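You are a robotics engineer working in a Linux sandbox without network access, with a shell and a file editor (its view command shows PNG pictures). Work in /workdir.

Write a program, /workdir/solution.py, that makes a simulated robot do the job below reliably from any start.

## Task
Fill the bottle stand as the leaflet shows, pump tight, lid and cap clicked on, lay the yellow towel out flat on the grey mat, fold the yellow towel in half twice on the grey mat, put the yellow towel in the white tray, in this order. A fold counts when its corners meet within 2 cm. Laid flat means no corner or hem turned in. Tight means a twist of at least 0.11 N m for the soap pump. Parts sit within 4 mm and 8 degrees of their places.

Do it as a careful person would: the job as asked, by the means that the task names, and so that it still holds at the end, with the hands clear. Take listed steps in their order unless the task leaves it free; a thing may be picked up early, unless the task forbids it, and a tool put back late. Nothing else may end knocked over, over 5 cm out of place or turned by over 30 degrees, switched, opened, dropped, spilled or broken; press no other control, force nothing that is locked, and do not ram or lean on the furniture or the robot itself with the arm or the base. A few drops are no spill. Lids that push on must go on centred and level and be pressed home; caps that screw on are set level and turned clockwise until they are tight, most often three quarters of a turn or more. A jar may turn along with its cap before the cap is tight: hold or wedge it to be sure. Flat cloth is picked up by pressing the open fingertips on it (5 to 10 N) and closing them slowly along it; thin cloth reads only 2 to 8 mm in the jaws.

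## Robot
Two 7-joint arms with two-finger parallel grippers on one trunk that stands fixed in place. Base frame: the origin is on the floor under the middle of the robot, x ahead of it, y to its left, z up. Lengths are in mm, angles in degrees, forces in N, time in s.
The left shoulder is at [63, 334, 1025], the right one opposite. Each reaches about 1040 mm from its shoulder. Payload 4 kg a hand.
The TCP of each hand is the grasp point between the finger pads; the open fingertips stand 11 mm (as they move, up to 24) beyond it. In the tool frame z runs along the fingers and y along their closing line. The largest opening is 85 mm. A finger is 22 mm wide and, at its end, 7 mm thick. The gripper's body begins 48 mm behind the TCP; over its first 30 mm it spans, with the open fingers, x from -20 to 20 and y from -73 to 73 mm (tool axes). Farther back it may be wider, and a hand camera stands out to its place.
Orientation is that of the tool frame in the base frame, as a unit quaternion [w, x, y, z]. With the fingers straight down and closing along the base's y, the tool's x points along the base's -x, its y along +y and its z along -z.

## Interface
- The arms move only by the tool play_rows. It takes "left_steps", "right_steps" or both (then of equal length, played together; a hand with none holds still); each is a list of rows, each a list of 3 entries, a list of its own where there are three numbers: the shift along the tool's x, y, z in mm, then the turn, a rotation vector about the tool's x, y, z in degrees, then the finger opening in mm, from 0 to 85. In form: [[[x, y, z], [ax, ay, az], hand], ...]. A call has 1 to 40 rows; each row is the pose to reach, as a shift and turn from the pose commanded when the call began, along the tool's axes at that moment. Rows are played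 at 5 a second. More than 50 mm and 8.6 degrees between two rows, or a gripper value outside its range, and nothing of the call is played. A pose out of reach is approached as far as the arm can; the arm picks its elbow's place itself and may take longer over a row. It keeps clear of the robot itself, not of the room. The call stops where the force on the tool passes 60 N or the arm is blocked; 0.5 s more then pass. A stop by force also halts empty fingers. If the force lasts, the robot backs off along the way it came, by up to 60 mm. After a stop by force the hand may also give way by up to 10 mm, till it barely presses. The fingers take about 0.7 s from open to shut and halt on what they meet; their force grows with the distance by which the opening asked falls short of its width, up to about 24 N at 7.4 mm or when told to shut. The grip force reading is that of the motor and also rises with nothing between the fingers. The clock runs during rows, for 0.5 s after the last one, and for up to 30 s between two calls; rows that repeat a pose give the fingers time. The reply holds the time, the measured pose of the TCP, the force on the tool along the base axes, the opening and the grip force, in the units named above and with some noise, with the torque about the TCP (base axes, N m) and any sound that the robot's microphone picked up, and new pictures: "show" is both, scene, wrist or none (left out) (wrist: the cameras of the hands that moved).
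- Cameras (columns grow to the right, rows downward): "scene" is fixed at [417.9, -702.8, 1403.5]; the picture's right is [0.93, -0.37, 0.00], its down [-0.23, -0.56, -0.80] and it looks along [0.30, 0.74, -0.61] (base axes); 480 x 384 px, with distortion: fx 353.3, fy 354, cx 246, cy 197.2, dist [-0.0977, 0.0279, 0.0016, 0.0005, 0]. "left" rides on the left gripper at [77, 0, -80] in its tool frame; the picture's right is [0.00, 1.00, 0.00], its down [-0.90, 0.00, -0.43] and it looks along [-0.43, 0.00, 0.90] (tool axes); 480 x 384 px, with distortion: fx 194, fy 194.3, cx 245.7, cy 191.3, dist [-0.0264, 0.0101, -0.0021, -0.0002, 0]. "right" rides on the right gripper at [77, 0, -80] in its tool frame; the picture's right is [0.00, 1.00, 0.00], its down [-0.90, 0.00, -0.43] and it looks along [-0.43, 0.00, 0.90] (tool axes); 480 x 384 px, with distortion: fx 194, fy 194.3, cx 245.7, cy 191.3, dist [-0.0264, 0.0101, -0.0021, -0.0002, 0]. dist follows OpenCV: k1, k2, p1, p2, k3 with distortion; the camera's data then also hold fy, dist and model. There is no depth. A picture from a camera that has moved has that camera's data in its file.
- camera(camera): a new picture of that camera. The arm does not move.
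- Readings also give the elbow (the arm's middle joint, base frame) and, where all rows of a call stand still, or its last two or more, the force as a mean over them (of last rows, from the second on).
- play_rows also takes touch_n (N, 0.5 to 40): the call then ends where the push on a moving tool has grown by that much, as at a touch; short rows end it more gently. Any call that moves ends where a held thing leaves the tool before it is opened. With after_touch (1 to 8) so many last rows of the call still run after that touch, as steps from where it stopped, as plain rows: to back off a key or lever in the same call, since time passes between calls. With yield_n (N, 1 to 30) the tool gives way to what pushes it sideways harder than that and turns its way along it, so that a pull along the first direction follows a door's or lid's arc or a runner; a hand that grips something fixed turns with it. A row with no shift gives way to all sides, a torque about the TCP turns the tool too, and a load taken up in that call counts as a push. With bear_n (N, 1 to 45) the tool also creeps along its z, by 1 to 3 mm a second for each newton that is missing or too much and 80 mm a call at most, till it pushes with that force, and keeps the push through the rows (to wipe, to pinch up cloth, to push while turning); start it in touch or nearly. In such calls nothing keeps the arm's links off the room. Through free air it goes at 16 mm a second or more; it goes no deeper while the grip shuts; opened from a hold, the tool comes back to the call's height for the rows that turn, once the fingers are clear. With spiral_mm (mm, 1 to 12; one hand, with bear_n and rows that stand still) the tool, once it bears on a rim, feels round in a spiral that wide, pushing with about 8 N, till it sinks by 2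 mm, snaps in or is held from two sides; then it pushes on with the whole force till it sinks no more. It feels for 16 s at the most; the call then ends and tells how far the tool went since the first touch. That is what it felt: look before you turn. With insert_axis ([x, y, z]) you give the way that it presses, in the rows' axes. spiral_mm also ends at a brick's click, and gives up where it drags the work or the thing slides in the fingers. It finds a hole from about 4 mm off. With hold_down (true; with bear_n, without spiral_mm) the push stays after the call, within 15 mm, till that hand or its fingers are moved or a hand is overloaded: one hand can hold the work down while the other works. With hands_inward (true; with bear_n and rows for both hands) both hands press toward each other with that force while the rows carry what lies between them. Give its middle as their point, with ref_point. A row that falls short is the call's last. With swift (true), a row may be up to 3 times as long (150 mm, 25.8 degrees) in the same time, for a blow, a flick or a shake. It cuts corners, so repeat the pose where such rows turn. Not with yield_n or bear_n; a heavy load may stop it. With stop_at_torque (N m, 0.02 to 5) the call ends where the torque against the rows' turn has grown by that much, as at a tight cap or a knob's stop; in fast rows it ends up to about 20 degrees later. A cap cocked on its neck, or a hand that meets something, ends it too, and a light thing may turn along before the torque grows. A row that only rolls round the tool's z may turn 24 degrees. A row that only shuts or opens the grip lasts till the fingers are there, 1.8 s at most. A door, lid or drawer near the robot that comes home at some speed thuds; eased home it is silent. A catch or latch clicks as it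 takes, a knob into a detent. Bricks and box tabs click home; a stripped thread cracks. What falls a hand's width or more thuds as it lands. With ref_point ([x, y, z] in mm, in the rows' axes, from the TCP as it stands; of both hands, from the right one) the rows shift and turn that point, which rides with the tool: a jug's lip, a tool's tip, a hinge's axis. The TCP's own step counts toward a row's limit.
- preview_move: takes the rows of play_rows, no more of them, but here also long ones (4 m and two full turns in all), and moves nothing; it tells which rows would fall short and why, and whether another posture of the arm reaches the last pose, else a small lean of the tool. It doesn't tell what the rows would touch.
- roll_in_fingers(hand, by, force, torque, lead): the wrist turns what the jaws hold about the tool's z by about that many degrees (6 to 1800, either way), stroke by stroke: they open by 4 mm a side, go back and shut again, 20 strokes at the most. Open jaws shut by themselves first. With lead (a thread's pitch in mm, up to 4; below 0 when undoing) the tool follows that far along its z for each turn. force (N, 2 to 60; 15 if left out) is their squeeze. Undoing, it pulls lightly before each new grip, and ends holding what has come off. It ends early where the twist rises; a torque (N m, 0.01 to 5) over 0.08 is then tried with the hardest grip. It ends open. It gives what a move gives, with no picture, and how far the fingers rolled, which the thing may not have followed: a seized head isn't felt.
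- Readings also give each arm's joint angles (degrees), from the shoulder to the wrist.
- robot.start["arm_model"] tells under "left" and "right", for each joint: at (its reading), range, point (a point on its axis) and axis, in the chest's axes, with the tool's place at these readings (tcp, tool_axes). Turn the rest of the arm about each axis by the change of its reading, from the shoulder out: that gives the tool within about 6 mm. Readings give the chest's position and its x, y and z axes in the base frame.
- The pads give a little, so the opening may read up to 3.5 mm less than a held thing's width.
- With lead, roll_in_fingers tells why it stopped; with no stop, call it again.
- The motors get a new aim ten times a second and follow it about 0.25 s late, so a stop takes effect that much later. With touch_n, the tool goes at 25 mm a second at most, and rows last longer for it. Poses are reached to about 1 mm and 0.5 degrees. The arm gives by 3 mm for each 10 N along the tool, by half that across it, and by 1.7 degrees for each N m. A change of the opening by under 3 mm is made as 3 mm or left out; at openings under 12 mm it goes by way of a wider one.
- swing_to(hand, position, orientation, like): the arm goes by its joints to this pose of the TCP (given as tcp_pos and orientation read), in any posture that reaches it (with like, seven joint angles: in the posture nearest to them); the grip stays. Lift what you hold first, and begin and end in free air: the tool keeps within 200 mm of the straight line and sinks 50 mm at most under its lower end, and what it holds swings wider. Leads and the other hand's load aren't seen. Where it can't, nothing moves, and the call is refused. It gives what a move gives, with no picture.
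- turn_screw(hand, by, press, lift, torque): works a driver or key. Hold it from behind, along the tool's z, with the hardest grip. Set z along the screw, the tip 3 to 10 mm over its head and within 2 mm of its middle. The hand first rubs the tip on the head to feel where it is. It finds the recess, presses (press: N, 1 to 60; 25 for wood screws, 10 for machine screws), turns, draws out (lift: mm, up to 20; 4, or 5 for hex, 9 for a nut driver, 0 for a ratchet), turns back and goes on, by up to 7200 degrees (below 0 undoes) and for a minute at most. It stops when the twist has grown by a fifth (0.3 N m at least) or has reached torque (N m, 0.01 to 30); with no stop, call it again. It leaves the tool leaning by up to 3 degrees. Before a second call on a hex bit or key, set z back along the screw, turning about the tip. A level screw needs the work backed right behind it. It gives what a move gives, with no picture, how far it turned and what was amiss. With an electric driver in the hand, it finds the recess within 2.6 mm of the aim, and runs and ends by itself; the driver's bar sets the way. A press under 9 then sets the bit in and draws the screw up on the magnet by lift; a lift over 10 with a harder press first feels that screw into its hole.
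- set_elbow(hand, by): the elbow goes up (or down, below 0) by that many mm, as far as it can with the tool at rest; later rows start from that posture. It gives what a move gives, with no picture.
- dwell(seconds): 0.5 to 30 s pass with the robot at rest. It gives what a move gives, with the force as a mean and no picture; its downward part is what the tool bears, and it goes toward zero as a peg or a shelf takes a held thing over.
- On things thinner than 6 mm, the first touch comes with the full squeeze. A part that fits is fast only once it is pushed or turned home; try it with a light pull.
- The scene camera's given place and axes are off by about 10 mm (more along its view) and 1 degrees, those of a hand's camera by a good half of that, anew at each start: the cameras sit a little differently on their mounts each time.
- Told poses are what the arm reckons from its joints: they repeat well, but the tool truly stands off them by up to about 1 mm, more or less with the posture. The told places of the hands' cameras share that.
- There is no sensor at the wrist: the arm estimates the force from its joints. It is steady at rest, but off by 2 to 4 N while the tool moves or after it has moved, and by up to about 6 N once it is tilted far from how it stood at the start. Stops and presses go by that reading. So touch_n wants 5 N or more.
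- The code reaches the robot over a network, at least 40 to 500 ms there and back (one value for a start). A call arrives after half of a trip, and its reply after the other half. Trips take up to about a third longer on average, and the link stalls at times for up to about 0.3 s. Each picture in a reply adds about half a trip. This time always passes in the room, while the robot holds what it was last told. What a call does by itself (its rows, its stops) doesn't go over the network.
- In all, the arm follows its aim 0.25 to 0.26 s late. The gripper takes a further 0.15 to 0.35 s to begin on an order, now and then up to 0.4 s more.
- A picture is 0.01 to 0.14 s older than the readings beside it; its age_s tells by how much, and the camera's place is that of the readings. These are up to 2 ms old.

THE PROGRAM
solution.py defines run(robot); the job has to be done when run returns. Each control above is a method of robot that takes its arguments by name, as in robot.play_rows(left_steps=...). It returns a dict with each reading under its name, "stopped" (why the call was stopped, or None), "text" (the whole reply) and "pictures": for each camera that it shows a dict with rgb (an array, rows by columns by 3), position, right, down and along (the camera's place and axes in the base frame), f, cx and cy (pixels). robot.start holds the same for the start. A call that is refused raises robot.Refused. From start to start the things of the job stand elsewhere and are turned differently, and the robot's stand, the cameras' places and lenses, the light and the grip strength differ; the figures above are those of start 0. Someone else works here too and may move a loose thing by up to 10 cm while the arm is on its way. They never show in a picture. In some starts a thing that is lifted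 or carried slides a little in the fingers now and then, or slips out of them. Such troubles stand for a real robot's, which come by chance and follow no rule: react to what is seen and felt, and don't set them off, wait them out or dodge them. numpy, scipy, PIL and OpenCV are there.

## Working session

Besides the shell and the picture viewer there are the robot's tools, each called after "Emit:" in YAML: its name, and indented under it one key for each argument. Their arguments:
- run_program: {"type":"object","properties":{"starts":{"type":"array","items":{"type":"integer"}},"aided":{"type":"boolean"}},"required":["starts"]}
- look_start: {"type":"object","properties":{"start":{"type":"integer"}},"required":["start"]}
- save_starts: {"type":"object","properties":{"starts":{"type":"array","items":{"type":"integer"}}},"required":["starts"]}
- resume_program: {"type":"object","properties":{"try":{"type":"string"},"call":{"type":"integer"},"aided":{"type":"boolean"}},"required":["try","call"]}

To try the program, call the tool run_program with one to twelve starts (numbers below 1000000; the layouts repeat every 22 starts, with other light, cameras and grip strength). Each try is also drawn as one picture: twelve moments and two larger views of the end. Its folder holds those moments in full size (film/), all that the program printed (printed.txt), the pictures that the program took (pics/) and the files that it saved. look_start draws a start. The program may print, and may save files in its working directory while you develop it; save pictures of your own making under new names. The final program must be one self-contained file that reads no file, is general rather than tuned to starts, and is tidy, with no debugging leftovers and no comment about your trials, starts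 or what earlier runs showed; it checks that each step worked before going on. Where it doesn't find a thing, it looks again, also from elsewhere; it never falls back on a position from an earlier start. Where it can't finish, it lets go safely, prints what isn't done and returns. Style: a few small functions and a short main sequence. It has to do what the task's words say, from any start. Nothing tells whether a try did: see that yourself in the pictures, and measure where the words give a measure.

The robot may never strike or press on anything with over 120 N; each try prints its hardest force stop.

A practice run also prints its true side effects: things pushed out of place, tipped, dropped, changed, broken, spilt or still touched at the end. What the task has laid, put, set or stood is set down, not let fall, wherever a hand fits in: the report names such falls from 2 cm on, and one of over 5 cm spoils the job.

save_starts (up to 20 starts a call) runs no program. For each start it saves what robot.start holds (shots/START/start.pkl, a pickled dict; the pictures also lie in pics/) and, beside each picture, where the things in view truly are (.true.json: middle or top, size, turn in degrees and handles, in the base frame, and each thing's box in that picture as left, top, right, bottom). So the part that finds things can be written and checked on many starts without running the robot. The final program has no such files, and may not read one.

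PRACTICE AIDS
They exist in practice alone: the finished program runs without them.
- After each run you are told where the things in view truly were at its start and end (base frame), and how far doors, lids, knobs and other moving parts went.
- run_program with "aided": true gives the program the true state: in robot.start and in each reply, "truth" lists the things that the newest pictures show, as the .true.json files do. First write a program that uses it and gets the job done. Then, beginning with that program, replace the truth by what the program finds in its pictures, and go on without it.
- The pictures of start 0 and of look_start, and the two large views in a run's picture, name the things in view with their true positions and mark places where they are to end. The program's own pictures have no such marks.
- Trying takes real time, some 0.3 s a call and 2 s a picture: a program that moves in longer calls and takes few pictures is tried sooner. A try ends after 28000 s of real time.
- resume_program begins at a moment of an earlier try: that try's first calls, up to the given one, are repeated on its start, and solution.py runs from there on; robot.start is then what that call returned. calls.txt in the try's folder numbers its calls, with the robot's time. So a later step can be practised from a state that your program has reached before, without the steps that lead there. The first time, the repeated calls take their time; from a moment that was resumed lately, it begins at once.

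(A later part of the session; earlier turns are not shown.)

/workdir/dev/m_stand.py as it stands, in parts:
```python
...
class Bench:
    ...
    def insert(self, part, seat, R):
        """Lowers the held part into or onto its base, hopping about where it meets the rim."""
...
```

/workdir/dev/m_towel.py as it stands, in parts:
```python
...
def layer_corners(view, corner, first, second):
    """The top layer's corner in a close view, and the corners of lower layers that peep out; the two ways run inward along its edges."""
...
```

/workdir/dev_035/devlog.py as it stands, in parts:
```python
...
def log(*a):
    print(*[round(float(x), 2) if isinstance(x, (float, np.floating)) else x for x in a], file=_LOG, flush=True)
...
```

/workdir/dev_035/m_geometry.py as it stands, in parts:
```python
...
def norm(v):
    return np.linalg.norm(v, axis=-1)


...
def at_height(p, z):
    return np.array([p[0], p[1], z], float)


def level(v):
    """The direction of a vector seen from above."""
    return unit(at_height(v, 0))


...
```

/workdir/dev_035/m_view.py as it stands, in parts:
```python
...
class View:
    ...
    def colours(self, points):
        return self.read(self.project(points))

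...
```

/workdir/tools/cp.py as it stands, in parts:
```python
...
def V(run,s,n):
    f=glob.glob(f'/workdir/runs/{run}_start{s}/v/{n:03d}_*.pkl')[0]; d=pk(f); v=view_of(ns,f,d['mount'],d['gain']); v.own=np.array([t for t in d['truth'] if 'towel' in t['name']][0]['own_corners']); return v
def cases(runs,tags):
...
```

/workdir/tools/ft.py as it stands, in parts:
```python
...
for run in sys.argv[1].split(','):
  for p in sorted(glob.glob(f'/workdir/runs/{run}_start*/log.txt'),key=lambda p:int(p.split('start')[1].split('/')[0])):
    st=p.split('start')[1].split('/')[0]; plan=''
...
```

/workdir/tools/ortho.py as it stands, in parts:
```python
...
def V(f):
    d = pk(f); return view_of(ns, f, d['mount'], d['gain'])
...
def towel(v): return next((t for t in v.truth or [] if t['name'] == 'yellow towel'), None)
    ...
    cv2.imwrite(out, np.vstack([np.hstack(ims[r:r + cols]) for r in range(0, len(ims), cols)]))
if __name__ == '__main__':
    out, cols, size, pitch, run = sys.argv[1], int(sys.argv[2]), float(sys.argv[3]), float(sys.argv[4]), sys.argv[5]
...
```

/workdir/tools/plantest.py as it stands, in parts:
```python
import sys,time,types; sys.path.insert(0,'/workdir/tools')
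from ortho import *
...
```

```bash
cd /workdir; cat tools/cz.py | head -40; grep "^F1" runs/036_start102/log.txt runs/035_start16/log.txt | cut -c1-420
```

```text
import sys,pickle,cv2,glob,numpy as np
# cz.py out cols half size RUN start:pic ...   crops round the towel's own corners, with the true corners marked
sys.path.insert(0,'/workdir'); import solution as S
out,cols,half,size,run=sys.argv[1],int(sys.argv[2]),float(sys.argv[3]),int(sys.argv[4]),sys.argv[5]
tiles=[]
for a in sys.argv[6:]:
    s,n=a.split(':'); f=glob.glob(f'runs/{run}_start{s}/v/{int(n):03d}_*.pkl')[0]
    d=pickle.load(open(f,'rb')); v=S.View(d['pic']).mounted(d['mount']); c=np.array([t for t in d['truth'] if 'towel' in t['name']][0]['own_corners'])
    c=c[np.argsort(c[:,2])]; m=np.median(c,0); px=v.project(m); h=half/np.linalg.norm(m-v.position)*v.focus[0]; k=size/2/h
    M=np.array([[k,0,size/2-px[0]*k],[0,k,size/2-px[1]*k]])
    im=cv2.warpAffine(np.ascontiguousarray(d['pic']['rgb'][...,::-1]),M,(size,size),flags=cv2.INTER_CUBIC)
    for q,col in zip(v.project(c),((255,0,0),(255,255,0),(0,200,0),(0,0,255))): cv2.circle(im,tuple(int(x) for x in M@np.r_[q,1]),2,col,-1)
    cv2.putText(im,a,(4,14),0,0.5,(0,0,255),1); tiles.append(im)
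while len(tiles)%cols: tiles.append(np.zeros_like(tiles[0]))
cv2.imwrite(out,np.vstack([np.hstack(tiles[i:i+cols]) for i in range(0,len(tiles),cols)]))
runs/036_start102/log.txt:F1 {"n": 447, "t": 943.1, "v": "-", "before": [[-1, -158, 13], [5, 155, 4], [-290, -155, 6], [-285, 155, 3]], "after": [[0, -162, 5], [9, 154, 3], [10, -148, 18], [18, 160, 18]], "aim": [[-4.5, 14.0], [18.5, 8.0]], "got": [[10.0, 13.0], [-3.0, -19.0]], "quad": [[845.0, 240.1, 751.3], [862.9, -77.4, 751.3], [721.0, -79.4, 751.3], [700.6, 240.6, 751.3]], "pics": [444, 447]}
runs/035_start16/log.txt:F1 {"n": 97, "t": 211.4, "v": "D", "before": [[-1, -157, 12], [2, 156, 3], [-291, -158, 4], [-291, 155, 3]], "after": [[-1, -161, 7], [9, 154, 3], [4, -149, 20], [12, 159, 19]], "aim": [-4.0, 10.0], "got": [[-2.0, -27.0], [7.0, 3.0]], "quad": [[857.3, 228.5, 751.6], [857.2, -87.8, 751.6], [713.6, -86.8, 751.6], [711.2, 233.4, 751.6]], "pics": [94, 97]}
runs/035_start16/log.txt:F1 {"n": 186, "t": 421.4, "v": "D", "before": [[-1, -149, 9], [2, 150, 3], [-292, -158, 3], [-288, 159, 3]], "after": [[0, -150, 9], [8, 152, 5], [-8, -140, 21], [3, 155, 20]], "aim": [-3.1, 9.5], "got": [[-9.0, 12.0], [1.0, 6.0]], "quad": [[874.6, 208.0, 751.6], [870.5, -91.3, 751.6], [729.2, -95.4, 751.6], [732.0, 226.2, 751.6]], "pics": [183, 186]}
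```

```bash
cd /workdir; cat > tools/lc.py <<'E'
import sys,json; sys.path.insert(0,'/workdir/tools')
from ortho import *
globals().update(ns)
# lc.py : layer_corners on all saved close views of halved towels; draws the outliers
def samples(runs):
  for run in runs:
    for p in sorted(glob.glob(f'/workdir/runs/{run}_start*/log.txt')):
      for l in open(p):
        if l[:3] in('F1 ','FQ ','FT '):
            d=json.loads(l[3:]); q=np.array(d['quad'])
            for k,n in enumerate(d['pics']):
                f=glob.glob(p[:-7]+f'v/{n:03d}_*.pkl')
                if f: yield l[1],f'{run}_{p.split("start")[1][:-8]}:{n}',V(f[0]),q,k
if __name__=='__main__':
  tiles=[]; E={}
  for kind,name,v,q,k in samples(sys.argv[1].split(',')):
    t=towel(v)
    if not t: continue
    c=np.array(t['own_corners'],float); first,second=level(q[3-k]-q[k]),level(q[1-k]-q[k]); corner=at_height(q[k],744+(10 if kind=='1' else 16))
    c=c[np.argsort(norm((c-corner)[:,:2]))[:2 if kind=='1' else 4]]; c=c[np.argsort(-c[:,2])]
    top,lower=layer_corners(v,corner,first,second,*([HALVED_INSET if kind=='1' else FOLDED_INSET] if 'HALVED_INSET' in ns else []))
    A=np.c_[first,second]; e=(top-c[0])@A; el=[min(((p-x)@A for x in c[1:]),key=norm) for p in lower]
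    E.setdefault(kind+str(k),[]).append(e); E.setdefault(kind+str(k)+'low',[]).extend(el)
    if norm(e)>6 or any(norm(x)>7 for x in el):
        print(kind,name,e.round(),[x.round().tolist() for x in el])
        s=np.arange(-40,76,0.45); im=np.clip(v.colours(corner+s[:,None,None]*first+s[:,None]*second),0,255).astype(np.uint8)[...,::-1].copy()
        P=lambda p:tuple(int(x) for x in (((p-corner)@A+40)/0.45)[::-1])
        for x in c: cv2.circle(im,P(x),2,(0,0,255),-1)
        cv2.circle(im,P(top),5,(255,0,0),1)
        for x in lower: cv2.circle(im,P(x),5,(0,160,0),1)
        cv2.putText(im,kind+' '+name,(4,14),0,0.5,(0,0,255),1); tiles.append(im)
  for k,e in sorted(E.items()): e=np.array(e); ok=norm(e)<7; print(k,len(e),(~ok).sum(),e[ok].mean(0).round(1),e[ok].std(0).round(1))
  while len(tiles)%5: tiles.append(np.zeros_like(tiles[0]))
  cv2.imwrite('/tmp/z.png',np.vstack([np.hstack(tiles[i:i+5]) for i in range(0,len(tiles),5)]))
E
python3 tools/lc.py 034,035,036
```

```text
Q 034_21:129 [ 17. -52.] [[-1.0, 1.0], [4.0, -13.0]]
1 034_25:226 [ 1. -3.] [[-0.0, 7.0]]
T 034_3:214 [-12.  -8.] [[-0.0, 9.0]]
1 035_16:94 [-2.  0.] [[-0.0, -1.0], [-10.0, 38.0]]
1 035_21:216 [ 31. -13.] [[-30.0, 15.0]]
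T 035_25:224 [22. 54.] [[0.0, 1.0], [0.0, 1.0]]
T 035_3:121 [1. 1.] [[-1.0, 0.0], [-6.0, -4.0]]
1 036_102:447 [ 1. 18.] [[-12.0, -7.0]]
10 47 0 [-0.8  0.5] [1.3 1.3]
10low 52 1 [-0.6 -0.1] [1.3 1.2]
11 47 2 [-0.6 -0.2] [1.7 1.3]
11low 17 3 [-0.8 -0.6] [0.9 1.1]
Q0 23 1 [ 2.3 -1.1] [1.1 1.6]
Q0low 30 1 [-1.5 -0.8] [0.9 1.2]
T0 19 2 [ 1.4 -0.1] [1.3 1.1]
T0low 25 2 [-0.2 -0.1] [1.8 1. ]
```

View /tmp/z.png

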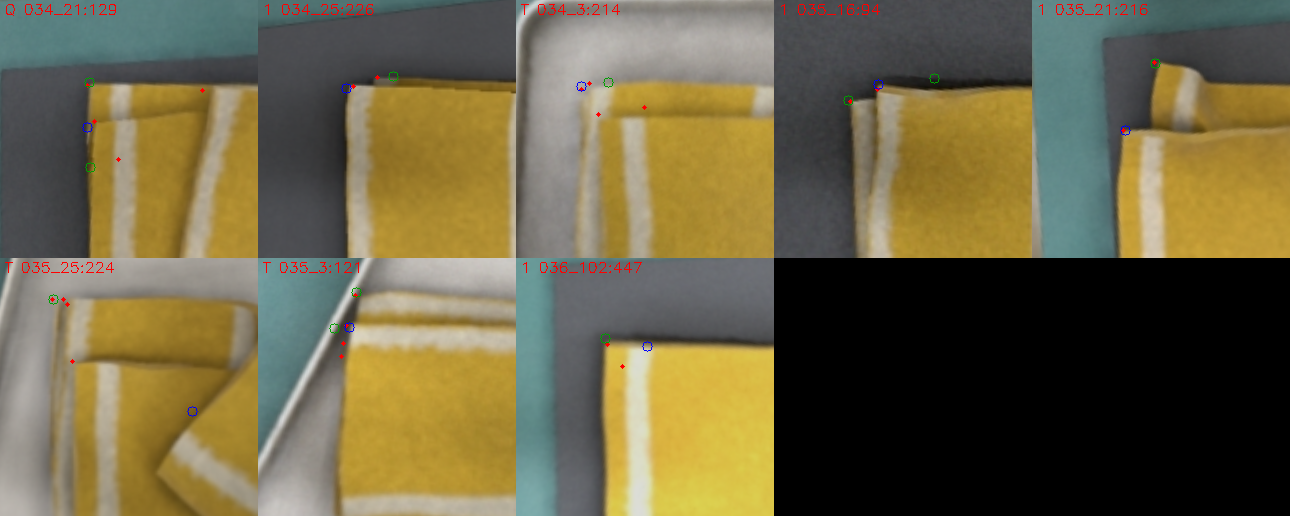

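```bash
cd /workdir; cat > /tmp/k.py <<'E'
import sys; sys.path.insert(0,'/workdir/tools')
from lc import *
last=''
for kind,name,v,q,k in samples('034,035,036'.split(',')):
    first,second=level(q[3-k]-q[k]),level(q[1-k]-q[k]); corner=at_height(q[k],744+(10 if kind=='1' else 16))
    steps=np.arange(-40.0,76.0,0.7); grid=corner+steps[:,None,None]*first+steps[:,None]*second
    rgb=v.colours(grid); red,green,blue=np.moveaxis(np.log(rgb+4),-1,0)
    warm=ndimage.gaussian_filter(green-blue,1)
    parts=ndimage.label(ndimage.binary_opening(warm>max(np.percentile(warm[warm<0.1],50)+0.045,0.08),np.ones((3,3))))[0]
    cloth=parts==np.bincount(parts[parts>0]).argmax(); inner=ndimage.binary_erosion(ndimage.binary_fill_holes(cloth),iterations=4)
    y=red-blue; W=inner&(y<0.45); Y=inner&(y>0.9)
    if name.split(':')[0]!=last: print(); print(name.split(':')[0],'raw max',(rgb/ (v.rgb.max((0,1))))[Y][:,0].mean().round(2),'y',np.median(y[Y]).round(2),np.median(y[W]).round(2) if W.any() else None,end=' : ')
    last=name.split(':')[0]
    near=Y&ndimage.binary_dilation(W,iterations=9)
    print(f'{np.median(red[W])-np.median(red[near]):.2f}' if W.sum()>30 else 'x',end=' ')
E
python3 /tmp/k.py
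```

```text
034_10 raw max 0.69 y 1.25 0.26 : -0.01 0.06 -0.01 0.06 
034_13 raw max 0.7 y 1.27 0.27 : -0.01 0.06 -0.00 0.06 0.02 0.11 
034_16 raw max 0.69 y 1.26 0.25 : 0.00 0.06 0.04 0.06 0.05 0.06 0.16 
034_21 raw max 0.72 y 1.25 0.22 : 0.09 0.07 0.08 
034_25 raw max 0.72 y 1.23 0.25 : -0.02 0.06 0.04 0.07 0.08 0.06 
034_3 raw max 0.81 y 1.23 0.25 : -0.02 0.05 0.10 0.06 0.04 0.05 
034_32 raw max 0.69 y 1.25 0.23 : 0.09 0.07 -0.00 0.07 0.03 0.13 
034_35 raw max 0.68 y 1.26 0.24 : 0.10 0.06 
034_5 raw max 0.75 y 1.25 0.23 : 0.09 0.04 
034_54 raw max 0.73 y 1.24 0.26 : -0.00 0.06 0.02 0.05 
034_8 raw max 0.74 y 1.23 0.22 : 0.07 0.04 0.09 0.07 
035_10 raw max 0.71 y 1.25 0.26 : -0.02 0.06 0.02 0.05 
035_13 raw max 0.74 y 1.28 0.27 : -0.02 0.06 0.01 0.07 
035_16 raw max 0.7 y 1.27 0.27 : -0.01 0.06 0.02 0.06 0.24 0.25 
035_18 raw max 0.74 y 1.24 0.24 : 0.04 0.02 0.07 0.07 
035_21 raw max 0.7 y 1.25 0.25 : 0.07 0.09 0.08 0.08 
035_25 raw max 0.72 y 1.23 0.25 : -0.01 0.07 0.06 0.08 0.06 0.05 
035_3 raw max 0.78 y 1.24 0.25 : -0.00 0.06 0.05 0.04 
035_32 raw max 0.7 y 1.25 0.26 : -0.01 0.07 0.21 0.08 -0.01 0.06 
035_35 raw max 0.68 y 1.25 0.28 : -0.03 0.06 0.00 0.08 
035_5 raw max 0.73 y 1.26 0.2 : 0.08 0.04 0.07 0.07 
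035_54 raw max 0.78 y 1.23 0.25 : -0.01 0.06 0.02 0.06 
035_8 raw max 0.73 y 1.25 0.2 : 0.08 0.07 0.08 0.06 
036_100 raw max 0.66 y 1.27 0.25 : 0.03 0.07 0.03 0.11 
036_101 raw max 0.73 y 1.24 0.27 : -0.06 0.06 
036_102 raw max 0.83 y 1.2 0.26 : -0.03 0.01 0.01 0.07 
036_103 raw max 0.9 y 1.2 0.22 : 0.06 -0.04 0.06 0.06 
036_105 raw max 0.74 y 1.22 0.25 : 0.04 0.06 
036_106 raw max 0.92 y 1.19 0.24 : 0.05 0.00 
036_107 raw max 0.77 y 1.22 0.25 : -0.01 0.07 0.07 0.06 
036_108 raw max 0.83 y 1.22 0.22 : 0.06 0.04 0.07 
036_110 raw max 0.74 y 1.23 0.27 : -0.03 0.07 0.02 0.05 
036_115 raw max 0.74 y 1.27 0.21 : 0.07 0.05 0.09 
```

```bash
cd /workdir; cat > /tmp/k2.py <<'E'
import sys; sys.path.insert(0,'/workdir/tools')
from lc import *
np.set_printoptions(linewidth=220,precision=2,suppress=True)
for kind,name,v,q,k in samples(['036']):
  if name in('036_102:447','036_107:372','036_103:404') or (kind=='1' and k==1 and name[4:7] in('106','103')):
    first,second=level(q[3-k]-q[k]),level(q[1-k]-q[k]); corner=at_height(q[k],754)
    s=np.arange(-6,30,1.4); grid=corner+np.arange(20,40,2.)[:,None,None]*first+s[:,None]*second
    rgb=v.colours(grid).mean(0); red,green,blue=np.log(rgb+4).T
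    print(name,v.rgb.max((0,1))); print(rgb.T.round().astype(int)); sh=red+0.055*np.minimum(red-blue,1.4); print(((sh-sh[-1])*100).round().astype(int))
E
python3 /tmp/k2.py
```

```text
036_102:447 [220.02 221.64 216.29]
[[ 72  67  65  89 157 201 210 210 209 209 210 217 220 220 220 220 220 220 220 217 217 219 219 219 219 219]
 [ 73  67  63  79 134 167 172 172 171 172 177 195 212 218 219 219 220 217 205 188 181 180 181 182 182 182]
 [ 76  69  60  56  73  74  64  61  61  65  86 129 171 190 194 195 193 179 142  97  71  65  64  64  65  65]]
[-114 -122 -124  -91  -35  -10   -5   -4   -4   -5   -6   -5   -5   -5   -6   -6   -6   -5   -4   -3   -2    0    0    0    0    0]
036_103:404 [227.6  223.29 222.36]
[[ 38  36  34  46 102 146 156 156 156 157 155 151 149 148 149 149 150 151 153 155 156 158 158 157 158 159]
 [ 52  49  44  48  92 132 144 146 146 145 139 130 123 119 118 119 119 121 122 124 125 126 127 126 127 127]
 [ 48  45  39  34  64  99 117 124 125 121 106  82  60  45  39  38  38  39  40  40  40  41  41  41  41  41]]
[-143 -149 -154 -124  -48  -13   -7   -7   -8   -7   -7   -9   -9   -8   -6   -6   -5   -4   -3   -2   -1    0    0   -1   -1    0]
036_106:488 [201.59 199.18 194.18]
[[ 75  72  71  94 153 182 185 185 185 184 184 184 184 184 183 182 182 183 183 183 183 182 182 182 182 182]
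 [ 77  74  70  85 131 153 154 154 154 153 153 153 152 152 152 150 150 151 151 151 150 150 150 151 150 150]
 [ 81  78  70  64  72  65  56  55  55  54  54  54  54  54  54  53  53  54  53  54  53  53  53  54  53  53]]
[-93 -96 -97 -68 -20  -1   1   2   2   1   1   1   1   1   0   0   0   0   0   1   0   0   0   0   0   0]
036_107:372 [210.31 205.24 195.53]
[[ 59  55  52  61 112 164 180 181 180 180 179 185 195 197 196 196 199 203 199 189 187 188 190 191 190 189]
 [ 60  56  52  56  96 137 147 147 146 145 147 159 177 185 185 186 188 188 177 159 152 152 153 154 154 153]
 [ 62  58  52  45  58  65  57  52  51  52  62  94 135 158 164 165 164 155 124  82  59  53  54  54  54  53]]
[-118 -125 -130 -114  -54  -15   -5   -4   -5   -5   -6   -5   -2   -1   -2   -2    0    2    1   -2   -2   -1    0    1    1    0]
```

```bash
cd /workdir; cat > /tmp/k3.py <<'E'
import sys; sys.path.insert(0,'/workdir/tools')
from lc import *
tiles=[]
for kind,name,v,q,k in samples(['035','036']):
  if name in('036_102:447','035_16:94'):
    first,second=level(q[3-k]-q[k]),level(q[1-k]-q[k]); corner=at_height(q[k],754)
    steps=np.arange(-40.0,76.0,0.7); grid=corner+steps[:,None,None]*first+steps[:,None]*second
    rgb=v.colours(grid); red,green,blue=np.moveaxis(np.log(rgb+4),-1,0)
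    warm=ndimage.gaussian_filter(green-blue,1); th=max(np.percentile(warm[warm<0.1],50)+0.045,0.08)
    parts=ndimage.label(ndimage.binary_opening(warm>th,np.ones((3,3))))[0]
    cloth=parts==np.bincount(parts[parts>0]).argmax(); shade=red+0.055*np.minimum(red-blue,1.4)-0.5*~cloth
    print(name,th,np.percentile(rgb[cloth][:,0],[0.5,1,2,5,50]))
    tiles+=[rgb[...,::-1],np.dstack([cloth*255]*3),np.dstack([np.clip((shade-np.median(shade[cloth]))*500+128,0,255)]*3)]
cv2.imwrite('/tmp/z.png',cv2.resize(np.hstack(tiles).astype(np.uint8),None,fx=1.3,fy=1.3))
E
python3 /tmp/k3.py
```

```text
035_16:94 0.08 [ 24.6  27.   34.2  80.1 159.3]
036_102:447 0.08 [ 53.6  59.4  71.4 111.2 219.5]
```

View /tmp/z.png

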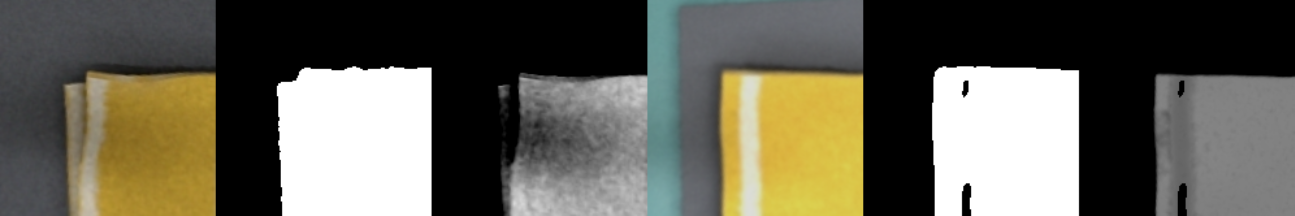

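```bash
cd /workdir; mkdir -p dev_036 && cp dev/*.py dev_036/; python3 tools/fb.py 036 | grep "F1" | cut -c1-150; cat > /tmp/fix.py <<'E'
import json,glob,numpy as np
R=[]
for run in '034 035 036'.split():
  for p in sorted(glob.glob(f'/workdir/runs/{run}_start*/log.txt')):
    for l in open(p):
        if l.startswith('F1 '):
            d=json.loads(l[3:]); a,b=np.array(d['after']),np.array(d['before']); m=(a-b)[:2,:2]; r=(a[2:]-a[:2])[:,:2]
            if abs(r).max()<25: R.append([*m.ravel(),*r.ravel(),b[0,2],b[1,2],int(run)])
R=np.array(R,float); np.set_printoptions(precision=1,suppress=True,linewidth=200)
print('move a(x,y) b(x,y) | res a b | z'); 
for run in (34,35,36): print(run,R[R[:,-1]==run].mean(0),R[R[:,-1]==run].std(0))
for k,n in((0,4),(2,6)):
    for sel in (R[:,n]>0,R[:,n]<=0): print(k,sel.sum(),R[sel,k].mean().round(1),R[sel,k].std().round(1),R[sel,k+1].mean().round(1),R[sel,k+1].std().round(1))
E
python3 /tmp/fix.py
```

```text
  F1 - #398 t856 w3.9/3.9 h3.9/3.9 aim[[-4,14],[18,8]] res[[2,14],[9,6]] got[[4,16],[7,4]] fix[1,4] .27 
  F1 - #463 t958 w4.3/4.3 h4.3/4.3 aim[[-4,14],[18,8]] res[[5,11],[24,-3]] got[[8,12],[21,-1]] fix[-1,3] .51 L.78 TIME t=1014.9
  F1 - #447 t943 w4.5/4.5 h4.5/4.5 aim[[-4,14],[18,8]] res[[10,14],[9,6]] got[[10,13],[-3,-19]] fix[1,4] .25 
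  F1 - #404 t849 w4.0/4.0 h4.0/4.0 aim[[-4,14],[18,8]] res[[-5,13],[-2,10]] got[[-8,14],[2,10]] fix[1,7] .28 
  F1 - #421 t865 w4.1/5.1 h4.1/4.9 aim[[-4,14],[18,8]] res[[20,14],[16,11]] got[[18,12],[15,10]] fix[0,4] .52 L.90 L.85 TIME t=966.7
  F1 - #488 t948 w4.8/4.5 h4.5/4.5 aim[[-4,14],[18,8]] res[[2,19],[2,14]] got[[0,19],[4,12]] fix[-3,7] !the fingers missed a layer of the towel .51 L.
  F1 - #372 t768 w4.8/6.0 h4.8/5.6 aim[[-4,14],[18,8]] res[[3,11],[-2,2]] got[[3,13],[6,2]] fix[-1,11] .25 
  F1 - #390 t879 w4.4/4.4 h4.1/4.1 aim[[-4,14],[18,8]] res[[2,15],[-1,12]] got[[2,17],[4,11]] fix[0,9] .29 
  F1 - #430 t888 w4.4/4.4 h4.4/4.4 aim[[-4,14],[18,8]] res[[4,10],[5,1]] got[[5,11],[9,1]] fix[-1,8] .26 
  F1 - #436 t1025 w4.3/6.4 h4.3/6.4 aim[[-4,14],[18,8]] res[[6,9],[-1,9]] got[[5,11],[5,7]] fix[5,7] .27 
move a(x,y) b(x,y) | res a b | z
34 [-3.3 -1.6  6.1 -0.7  2.6 12.9 -2.6  7.6  5.3  3.8 34. ] [5.5 2.7 2.8 1.8 8.1 3.  6.  4.6 3.1 1.6 0. ]
35 [-1.8 -1.5  6.6 -0.4 -0.5 11.5  2.1  3.2  5.1  3.6 35. ] [2.2 1.2 1.6 1.2 4.  3.1 7.4 4.7 2.5 1.5 0. ]
36 [ 0.2 -1.   6.4 -0.7  4.9 13.   5.9  6.8  4.7  4.8 36. ] [2.  2.7 2.5 1.6 6.2 2.8 8.3 5.2 3.1 2.6 0. ]
0 24 -1.8 4.9 -1.8 2.9
0 19 -2.0 2.3 -0.9 0.9
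2 19 5.5 2.0 -0.2 1.9
2 24 7.1 2.4 -0.8 1.1
```

```bash
cd /workdir; wc dev/*.py | tail -40; cat tools/build.sh; grep -n "^def \|^class \|^    def " dev/m_*.py | awk -F: '{printf "%s:%s:%s\n",$1,$2,$3}' | sed 's/dev\/m_//' | cut -c1-110 | head -220
```

```text
    31    259   1825 dev/lay_try.py
    30    145   1452 dev/lib.py
   164    575   4811 dev/m_geometry.py
    51    223   1871 dev/m_main.py
   225   1404  11246 dev/m_motion.py
   499   3556  28644 dev/m_stand.py
   118    817   6193 dev/m_things.py
   729   5984  46164 dev/m_towel.py
   189   1212   9540 dev/m_view.py
   273   1452  11499 dev/old2_motion.py
   190   1129   8841 dev/old2_view.py
   177    880   7406 dev/old_motion.py
   363   2840  21714 dev/old_towel.py
    23    203   1592 dev/x1.py
     9     61    441 dev/x10.py
    15    118   1102 dev/x11.py
    17    174   1470 dev/x12.py
    16    156   1035 dev/x13.py
    17    162   1183 dev/x14.py
    17    134    951 dev/x15.py
    16    119    861 dev/x16.py
    22    135   1165 dev/x17.py
    16    102    779 dev/x18.py
    14     88    635 dev/x19.py
    34    350   2230 dev/x2.py
    16    111    801 dev/x20.py
    15    100    735 dev/x21.py
     6     37    309 dev/x22.py
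    15     81    710 dev/x23.py
     8     23    255 dev/x24.py
    62    504   3798 dev/x3.py
    63    727   4272 dev/x4.py
    78    903   5139 dev/x5.py
    80    976   5826 dev/x6.py
    34    306   2179 dev/x7.py
    30    135   1228 dev/x8.py
    40    341   2633 dev/x9.py
    77    718   4520 dev/xc.py
    52    343   3239 dev/xt.py
  3909  28023 214948 total
cd /workdir; x=$1; cat dev/m_geometry.py dev/m_motion.py dev/m_view.py dev/m_things.py dev/m_stand.py dev/m_towel.py dev/m_main.py dev/devlog.py dev/xt.py dev/$x.py > solution.py; python3 -m py_compile solution.py && wc -l solution.py
geometry.py:18:class Trouble(Exception)
geometry.py:22:class OutOfReach(Trouble)
geometry.py:28:def norm(v)
geometry.py:32:def unit(v)
geometry.py:37:def cross(a, b)
geometry.py:41:def wrap(angle, period=360.0)
geometry.py:45:def angle_between(a, b)
geometry.py:49:def heading(v)
geometry.py:53:def toward(azimuth)
geometry.py:57:def at_height(p, z)
geometry.py:61:def level(v)
geometry.py:66:def turn(vector)
geometry.py:71:def turn_of(R)
geometry.py:75:def swing_between(a, b)
geometry.py:80:def lean(azimuth, tilt)
geometry.py:85:def aim(azimuth, tilt=0.0)
geometry.py:90:def blend(first, second, share)
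geometry.py:94:def chain(corners, count)
geometry.py:100:def block(xs, ys, zs)
geometry.py:105:def drum(*rings, step=15)
geometry.py:110:class Solid
geometry.py:113:    def __init__(self, points, colour=None)
geometry.py:118:    def gap(self, points)
geometry.py:121:    def meets(self, eye, points, margin)
geometry.py:128:class Body
geometry.py:131:    def __init__(self, solids, p=None, R=np.eye(3))
geometry.py:134:    def at(self, x, y, z=0.0)
geometry.py:137:    def place(self, points)
geometry.py:140:    def local(self, points)
geometry.py:143:    def moved(self, p, R)
geometry.py:146:    def points(self)
geometry.py:149:    def gap(self, points)
geometry.py:152:    def hides(self, eye, points, margin=2.0)
geometry.py:155:    def grid(self, reach, pitch)
geometry.py:161:def frame(origin, azimuth)
main.py:5:def get_ready(rig)
main.py:17:def clear_hands(rig)
main.py:26:def do_job(rig)
main.py:44:def run(robot)
motion.py:7:def tip_length(opening)
motion.py:13:def finger_shape(opening)
motion.py:23:def hand_shape(opening)
motion.py:32:def finger_solids(opening)
motion.py:36:def hand_points(p, R, opening)
motion.py:40:def insist(stop)
motion.py:46:class Hand
motion.py:49:    def __init__(self, rig, name)
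motion.py:65:    def read(self, what)
motion.py:68:    def pose(self)
motion.py:71:    def bearing(self, point)
motion.py:74:    def posture(self, p, R)
motion.py:89:    def ease(self, p, R, least_bend=0.0)
motion.py:95:    def twisted(self)
motion.py:99:    def within_reach(self, p, R)
motion.py:107:    def spine(self, p, R)
motion.py:111:    def line(self, start, end)
motion.py:126:class Rig
motion.py:129:    def __init__(self, robot)
motion.py:133:    def other(self, hand)
motion.py:136:    def nearest(self, point)
motion.py:139:    def play(self, tracks, **options)
motion.py:156:    def tracks(self, ways, step, swing)
motion.py:171:    def follow(self, ways, step=40.0, swing=7.0, **options)
motion.py:175:    def go(self, hand, p=None, R=None, opening=None, **options)
motion.py:178:    def travel(self, goals, height)
motion.py:188:    def fly(self, hand, p, R, opening, height)
motion.py:200:    def feel(self, hand, p, force=6.0)
motion.py:207:    def press(self, hand, force, rows=4)
motion.py:211:    def swing(self, hand, p, R)
stand.py:13:def place_of(seat)
stand.py:17:def make_things()
stand.py:36:def turn_to_label(bottle, views, others)
stand.py:55:def turn_to_slots(lid, views)
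stand.py:63:def turn_to_nozzle(pump, views)
stand.py:72:def grasps(part)
stand.py:87:def leaflet(foot, R)
stand.py:92:def gap_between(first, second)
stand.py:96:def find_stand(stand, hand, mat, views, others=())
stand.py:108:class Bench
stand.py:111:    def __init__(self, rig, mat, views)
stand.py:125:    def seat_of(self, part)
stand.py:128:    def others(self, *left_out)
stand.py:131:    def obstacles(self, *left_out)
stand.py:135:    def look(self, target, azimuth, aside, above)
stand.py:140:    def confirm(self, thing, views)
stand.py:150:    def check_unmoved(self, thing, view)
stand.py:161:    def search(self, thing, views, least)
stand.py:181:    def survey(self)
stand.py:200:    def inspect(self, thing)
stand.py:220:    def sits(self, part)
stand.py:228:    def rate(self, p, R, opening, rise, obstacles)
stand.py:239:    def rates(self, part, holds, p, R, rise)
stand.py:243:    def stopovers(self, part, R)
stand.py:254:    def plan(self, part)
stand.py:283:    def follow_hand(self, part)
stand.py:286:    def tool_for(self, p, R)
stand.py:291:    def pick(self, part, grasp)
stand.py:310:    def carry(self, part, p, R)
stand.py:327:    def let_go(self)
stand.py:334:    def set_down(self, part, p, R)
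stand.py:341:    def sight_slide(self, part)
stand.py:351:    def insert(self, part, seat, R)
stand.py:377:    def park(self, part, rested)
stand.py:389:    def bring(self, part)
stand.py:414:    def press_home(self, part, snaps)
stand.py:432:    def click(self, part)
stand.py:442:    def stroke(self, by)
stand.py:477:    def turn_pump(self, by)
stand.py:490:    def tighten(self)
things.py:9:class Thing(Body)
things.py:12:    def __init__(self, name, solids, grips=(), label=None, sides=None)
things.py:16:    def upright(self)
things.py:19:    def rests(self, floor, tilt=0)
things.py:27:def correlate(image, kernel)
things.py:35:def spot(thing, views, grid, rests, others, count=4)
things.py:65:def find(thing, views, grid, rests, others, spread, reaches=(8, 3, 2))
things.py:78:def face_away(body, period)
things.py:83:def find_mat(rig)
things.py:97:def calibrate(hand, mat)
towel.py:17:def reddish(rgb)
towel.py:21:def crossing(p, way, other, other_way)
towel.py:26:class Cloth
towel.py:29:    def __init__(self, views, plane, tray)
towel.py:47:    def cells(self, points)
towel.py:50:    def find_corners(self)
towel.py:64:    def edges(self)
towel.py:84:    def length(self, first, second)
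towel.py:89:    def bounds(self, quad)
towel.py:100:    def sides(self)
towel.py:110:def layer_corners(view, corner, first, second)
towel.py:120:    def edge(shade, start)
towel.py:143:def tips_at(point, R, opening=0)
towel.py:148:def slant_for(opening, thick, most)
towel.py:153:def pinch_at(hand, point, azimuth, opening=44, sweep=0 * UP, thick=0, most=0)
towel.py:162:def pinch_across(hand, point, inward, side, opening=44, thick=0, most=0)
towel.py:167:def held_way(hand, steps)
towel.py:172:def arc(start, end, apex)
towel.py:178:def halved(quad)
towel.py:184:def free_edge(half)
towel.py:190:def descent(end, way, length, drag)
towel.py:196:def hung_way(hand, pinch, down, twist)
towel.py:203:def trailed(start, way, end, last_way)
towel.py:214:class Laundry
towel.py:217:    def __init__(self, rig, mat, things)
towel.py:232:    def stow(self, *hands)
towel.py:237:    def views(self, target, above=330)
towel.py:243:    def see(self, height=3, above=330)
towel.py:254:    def find_tray(self)
towel.py:267:    def close_view(self, hand, point)
towel.py:270:    def close_corner(self, hand, corner)
towel.py:277:    def layers(self, quad, k, height)
towel.py:285:    def rate(self, plan, apart=True)
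towel.py:300:    def slide_fingers(self, hand, pinch, start, end)
towel.py:314:    def nip(self, pinches, force=8, height=3)
towel.py:324:    def pinch(self, plan, force=8, height=3)
towel.py:333:    def grab(self, plan, most)
towel.py:352:    def carry(self, ways)
towel.py:358:    def release(self, plan, opening, away=0 * UP)
towel.py:369:    def withdraw(self, hands, away=0 * UP, steps=((15, 2), (35, 7), (45, 35), (45, 70)))
towel.py:375:    def lay_plan(self, edge, way, hands, doubled)
towel.py:404:    def drag_plan(self, corner, hand, aside, deeper, peel)
towel.py:414:    def choices(self, cloth, known, peel)
towel.py:430:    def lay(self, plan, slack)
towel.py:440:    def lift_flap(self, slant)
towel.py:462:    def unfold(self)
towel.py:471:    def open_out(self, cloth, known, liked, spurned, peel)
towel.py:499:    def flatten(self)
towel.py:530:    def fold_plans(self, hand, start, end, depth, apex, opening, thick, first, slant)
towel.py:540:    def first_fold(self, quad, offsets=(0 * UP, 0 * UP))
towel.py:549:    def second_fold(self, half)
towel.py:558:    def fold(self, plan, least, opening, height)
towel.py:568:    def fold_once(self)
towel.py:585:    def halves(self, half)
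towel.py:597:    def halve(self)
towel.py:615:    def fold_twice(self)
towel.py:625:    def follow(self, quarter)
towel.py:633:    def check_corners(self, limit, covered=())
towel.py:642:    def slide(self, goal, twist)
towel.py:665:    def handle(self)
towel.py:672:    def line_up(self)
towel.py:685:    def lift_plans(self, arrival)
towel.py:694:    def put_away(self)
towel.py:719:    def do_towel(self)
view.py:5:def colour(hues=(0, 360), chromas=(0, 9), greens=(0, 999))
view.py:7:    def test(rgb)
view.py:29:class View
view.py:32:    def __init__(self, picture, hand=None)
view.py:41:    def mounted(self, mount)
view.py:47:    def project(self, points)
view.py:56:    def inside(self, pixels)
view.py:59:    def shows(self, points, others=())
view.py:66:    def read(self, pixels)
view.py:70:    def colours(self, points)
view.py:74:    def mask(self, test)
view.py:82:    def votes(self, grid, test)
view.py:90:def agreed(views, grid, test)
view.py:96:def outline(body, solid, view, others)
view.py:112:def find_edges(view, points, tangents, reach, test)
view.py:130:def fit(body, views, spread, others=(), reaches=(6, 3, 2))
view.py:138:    def pose(values)
view.py:143:    def gaps(values)
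view.py:159:def photograph(hand)
view.py:163:def sight(hand, target, eye, floor)
view.py:184:def look(hand, target, azimuth, aside, above, floor)
```

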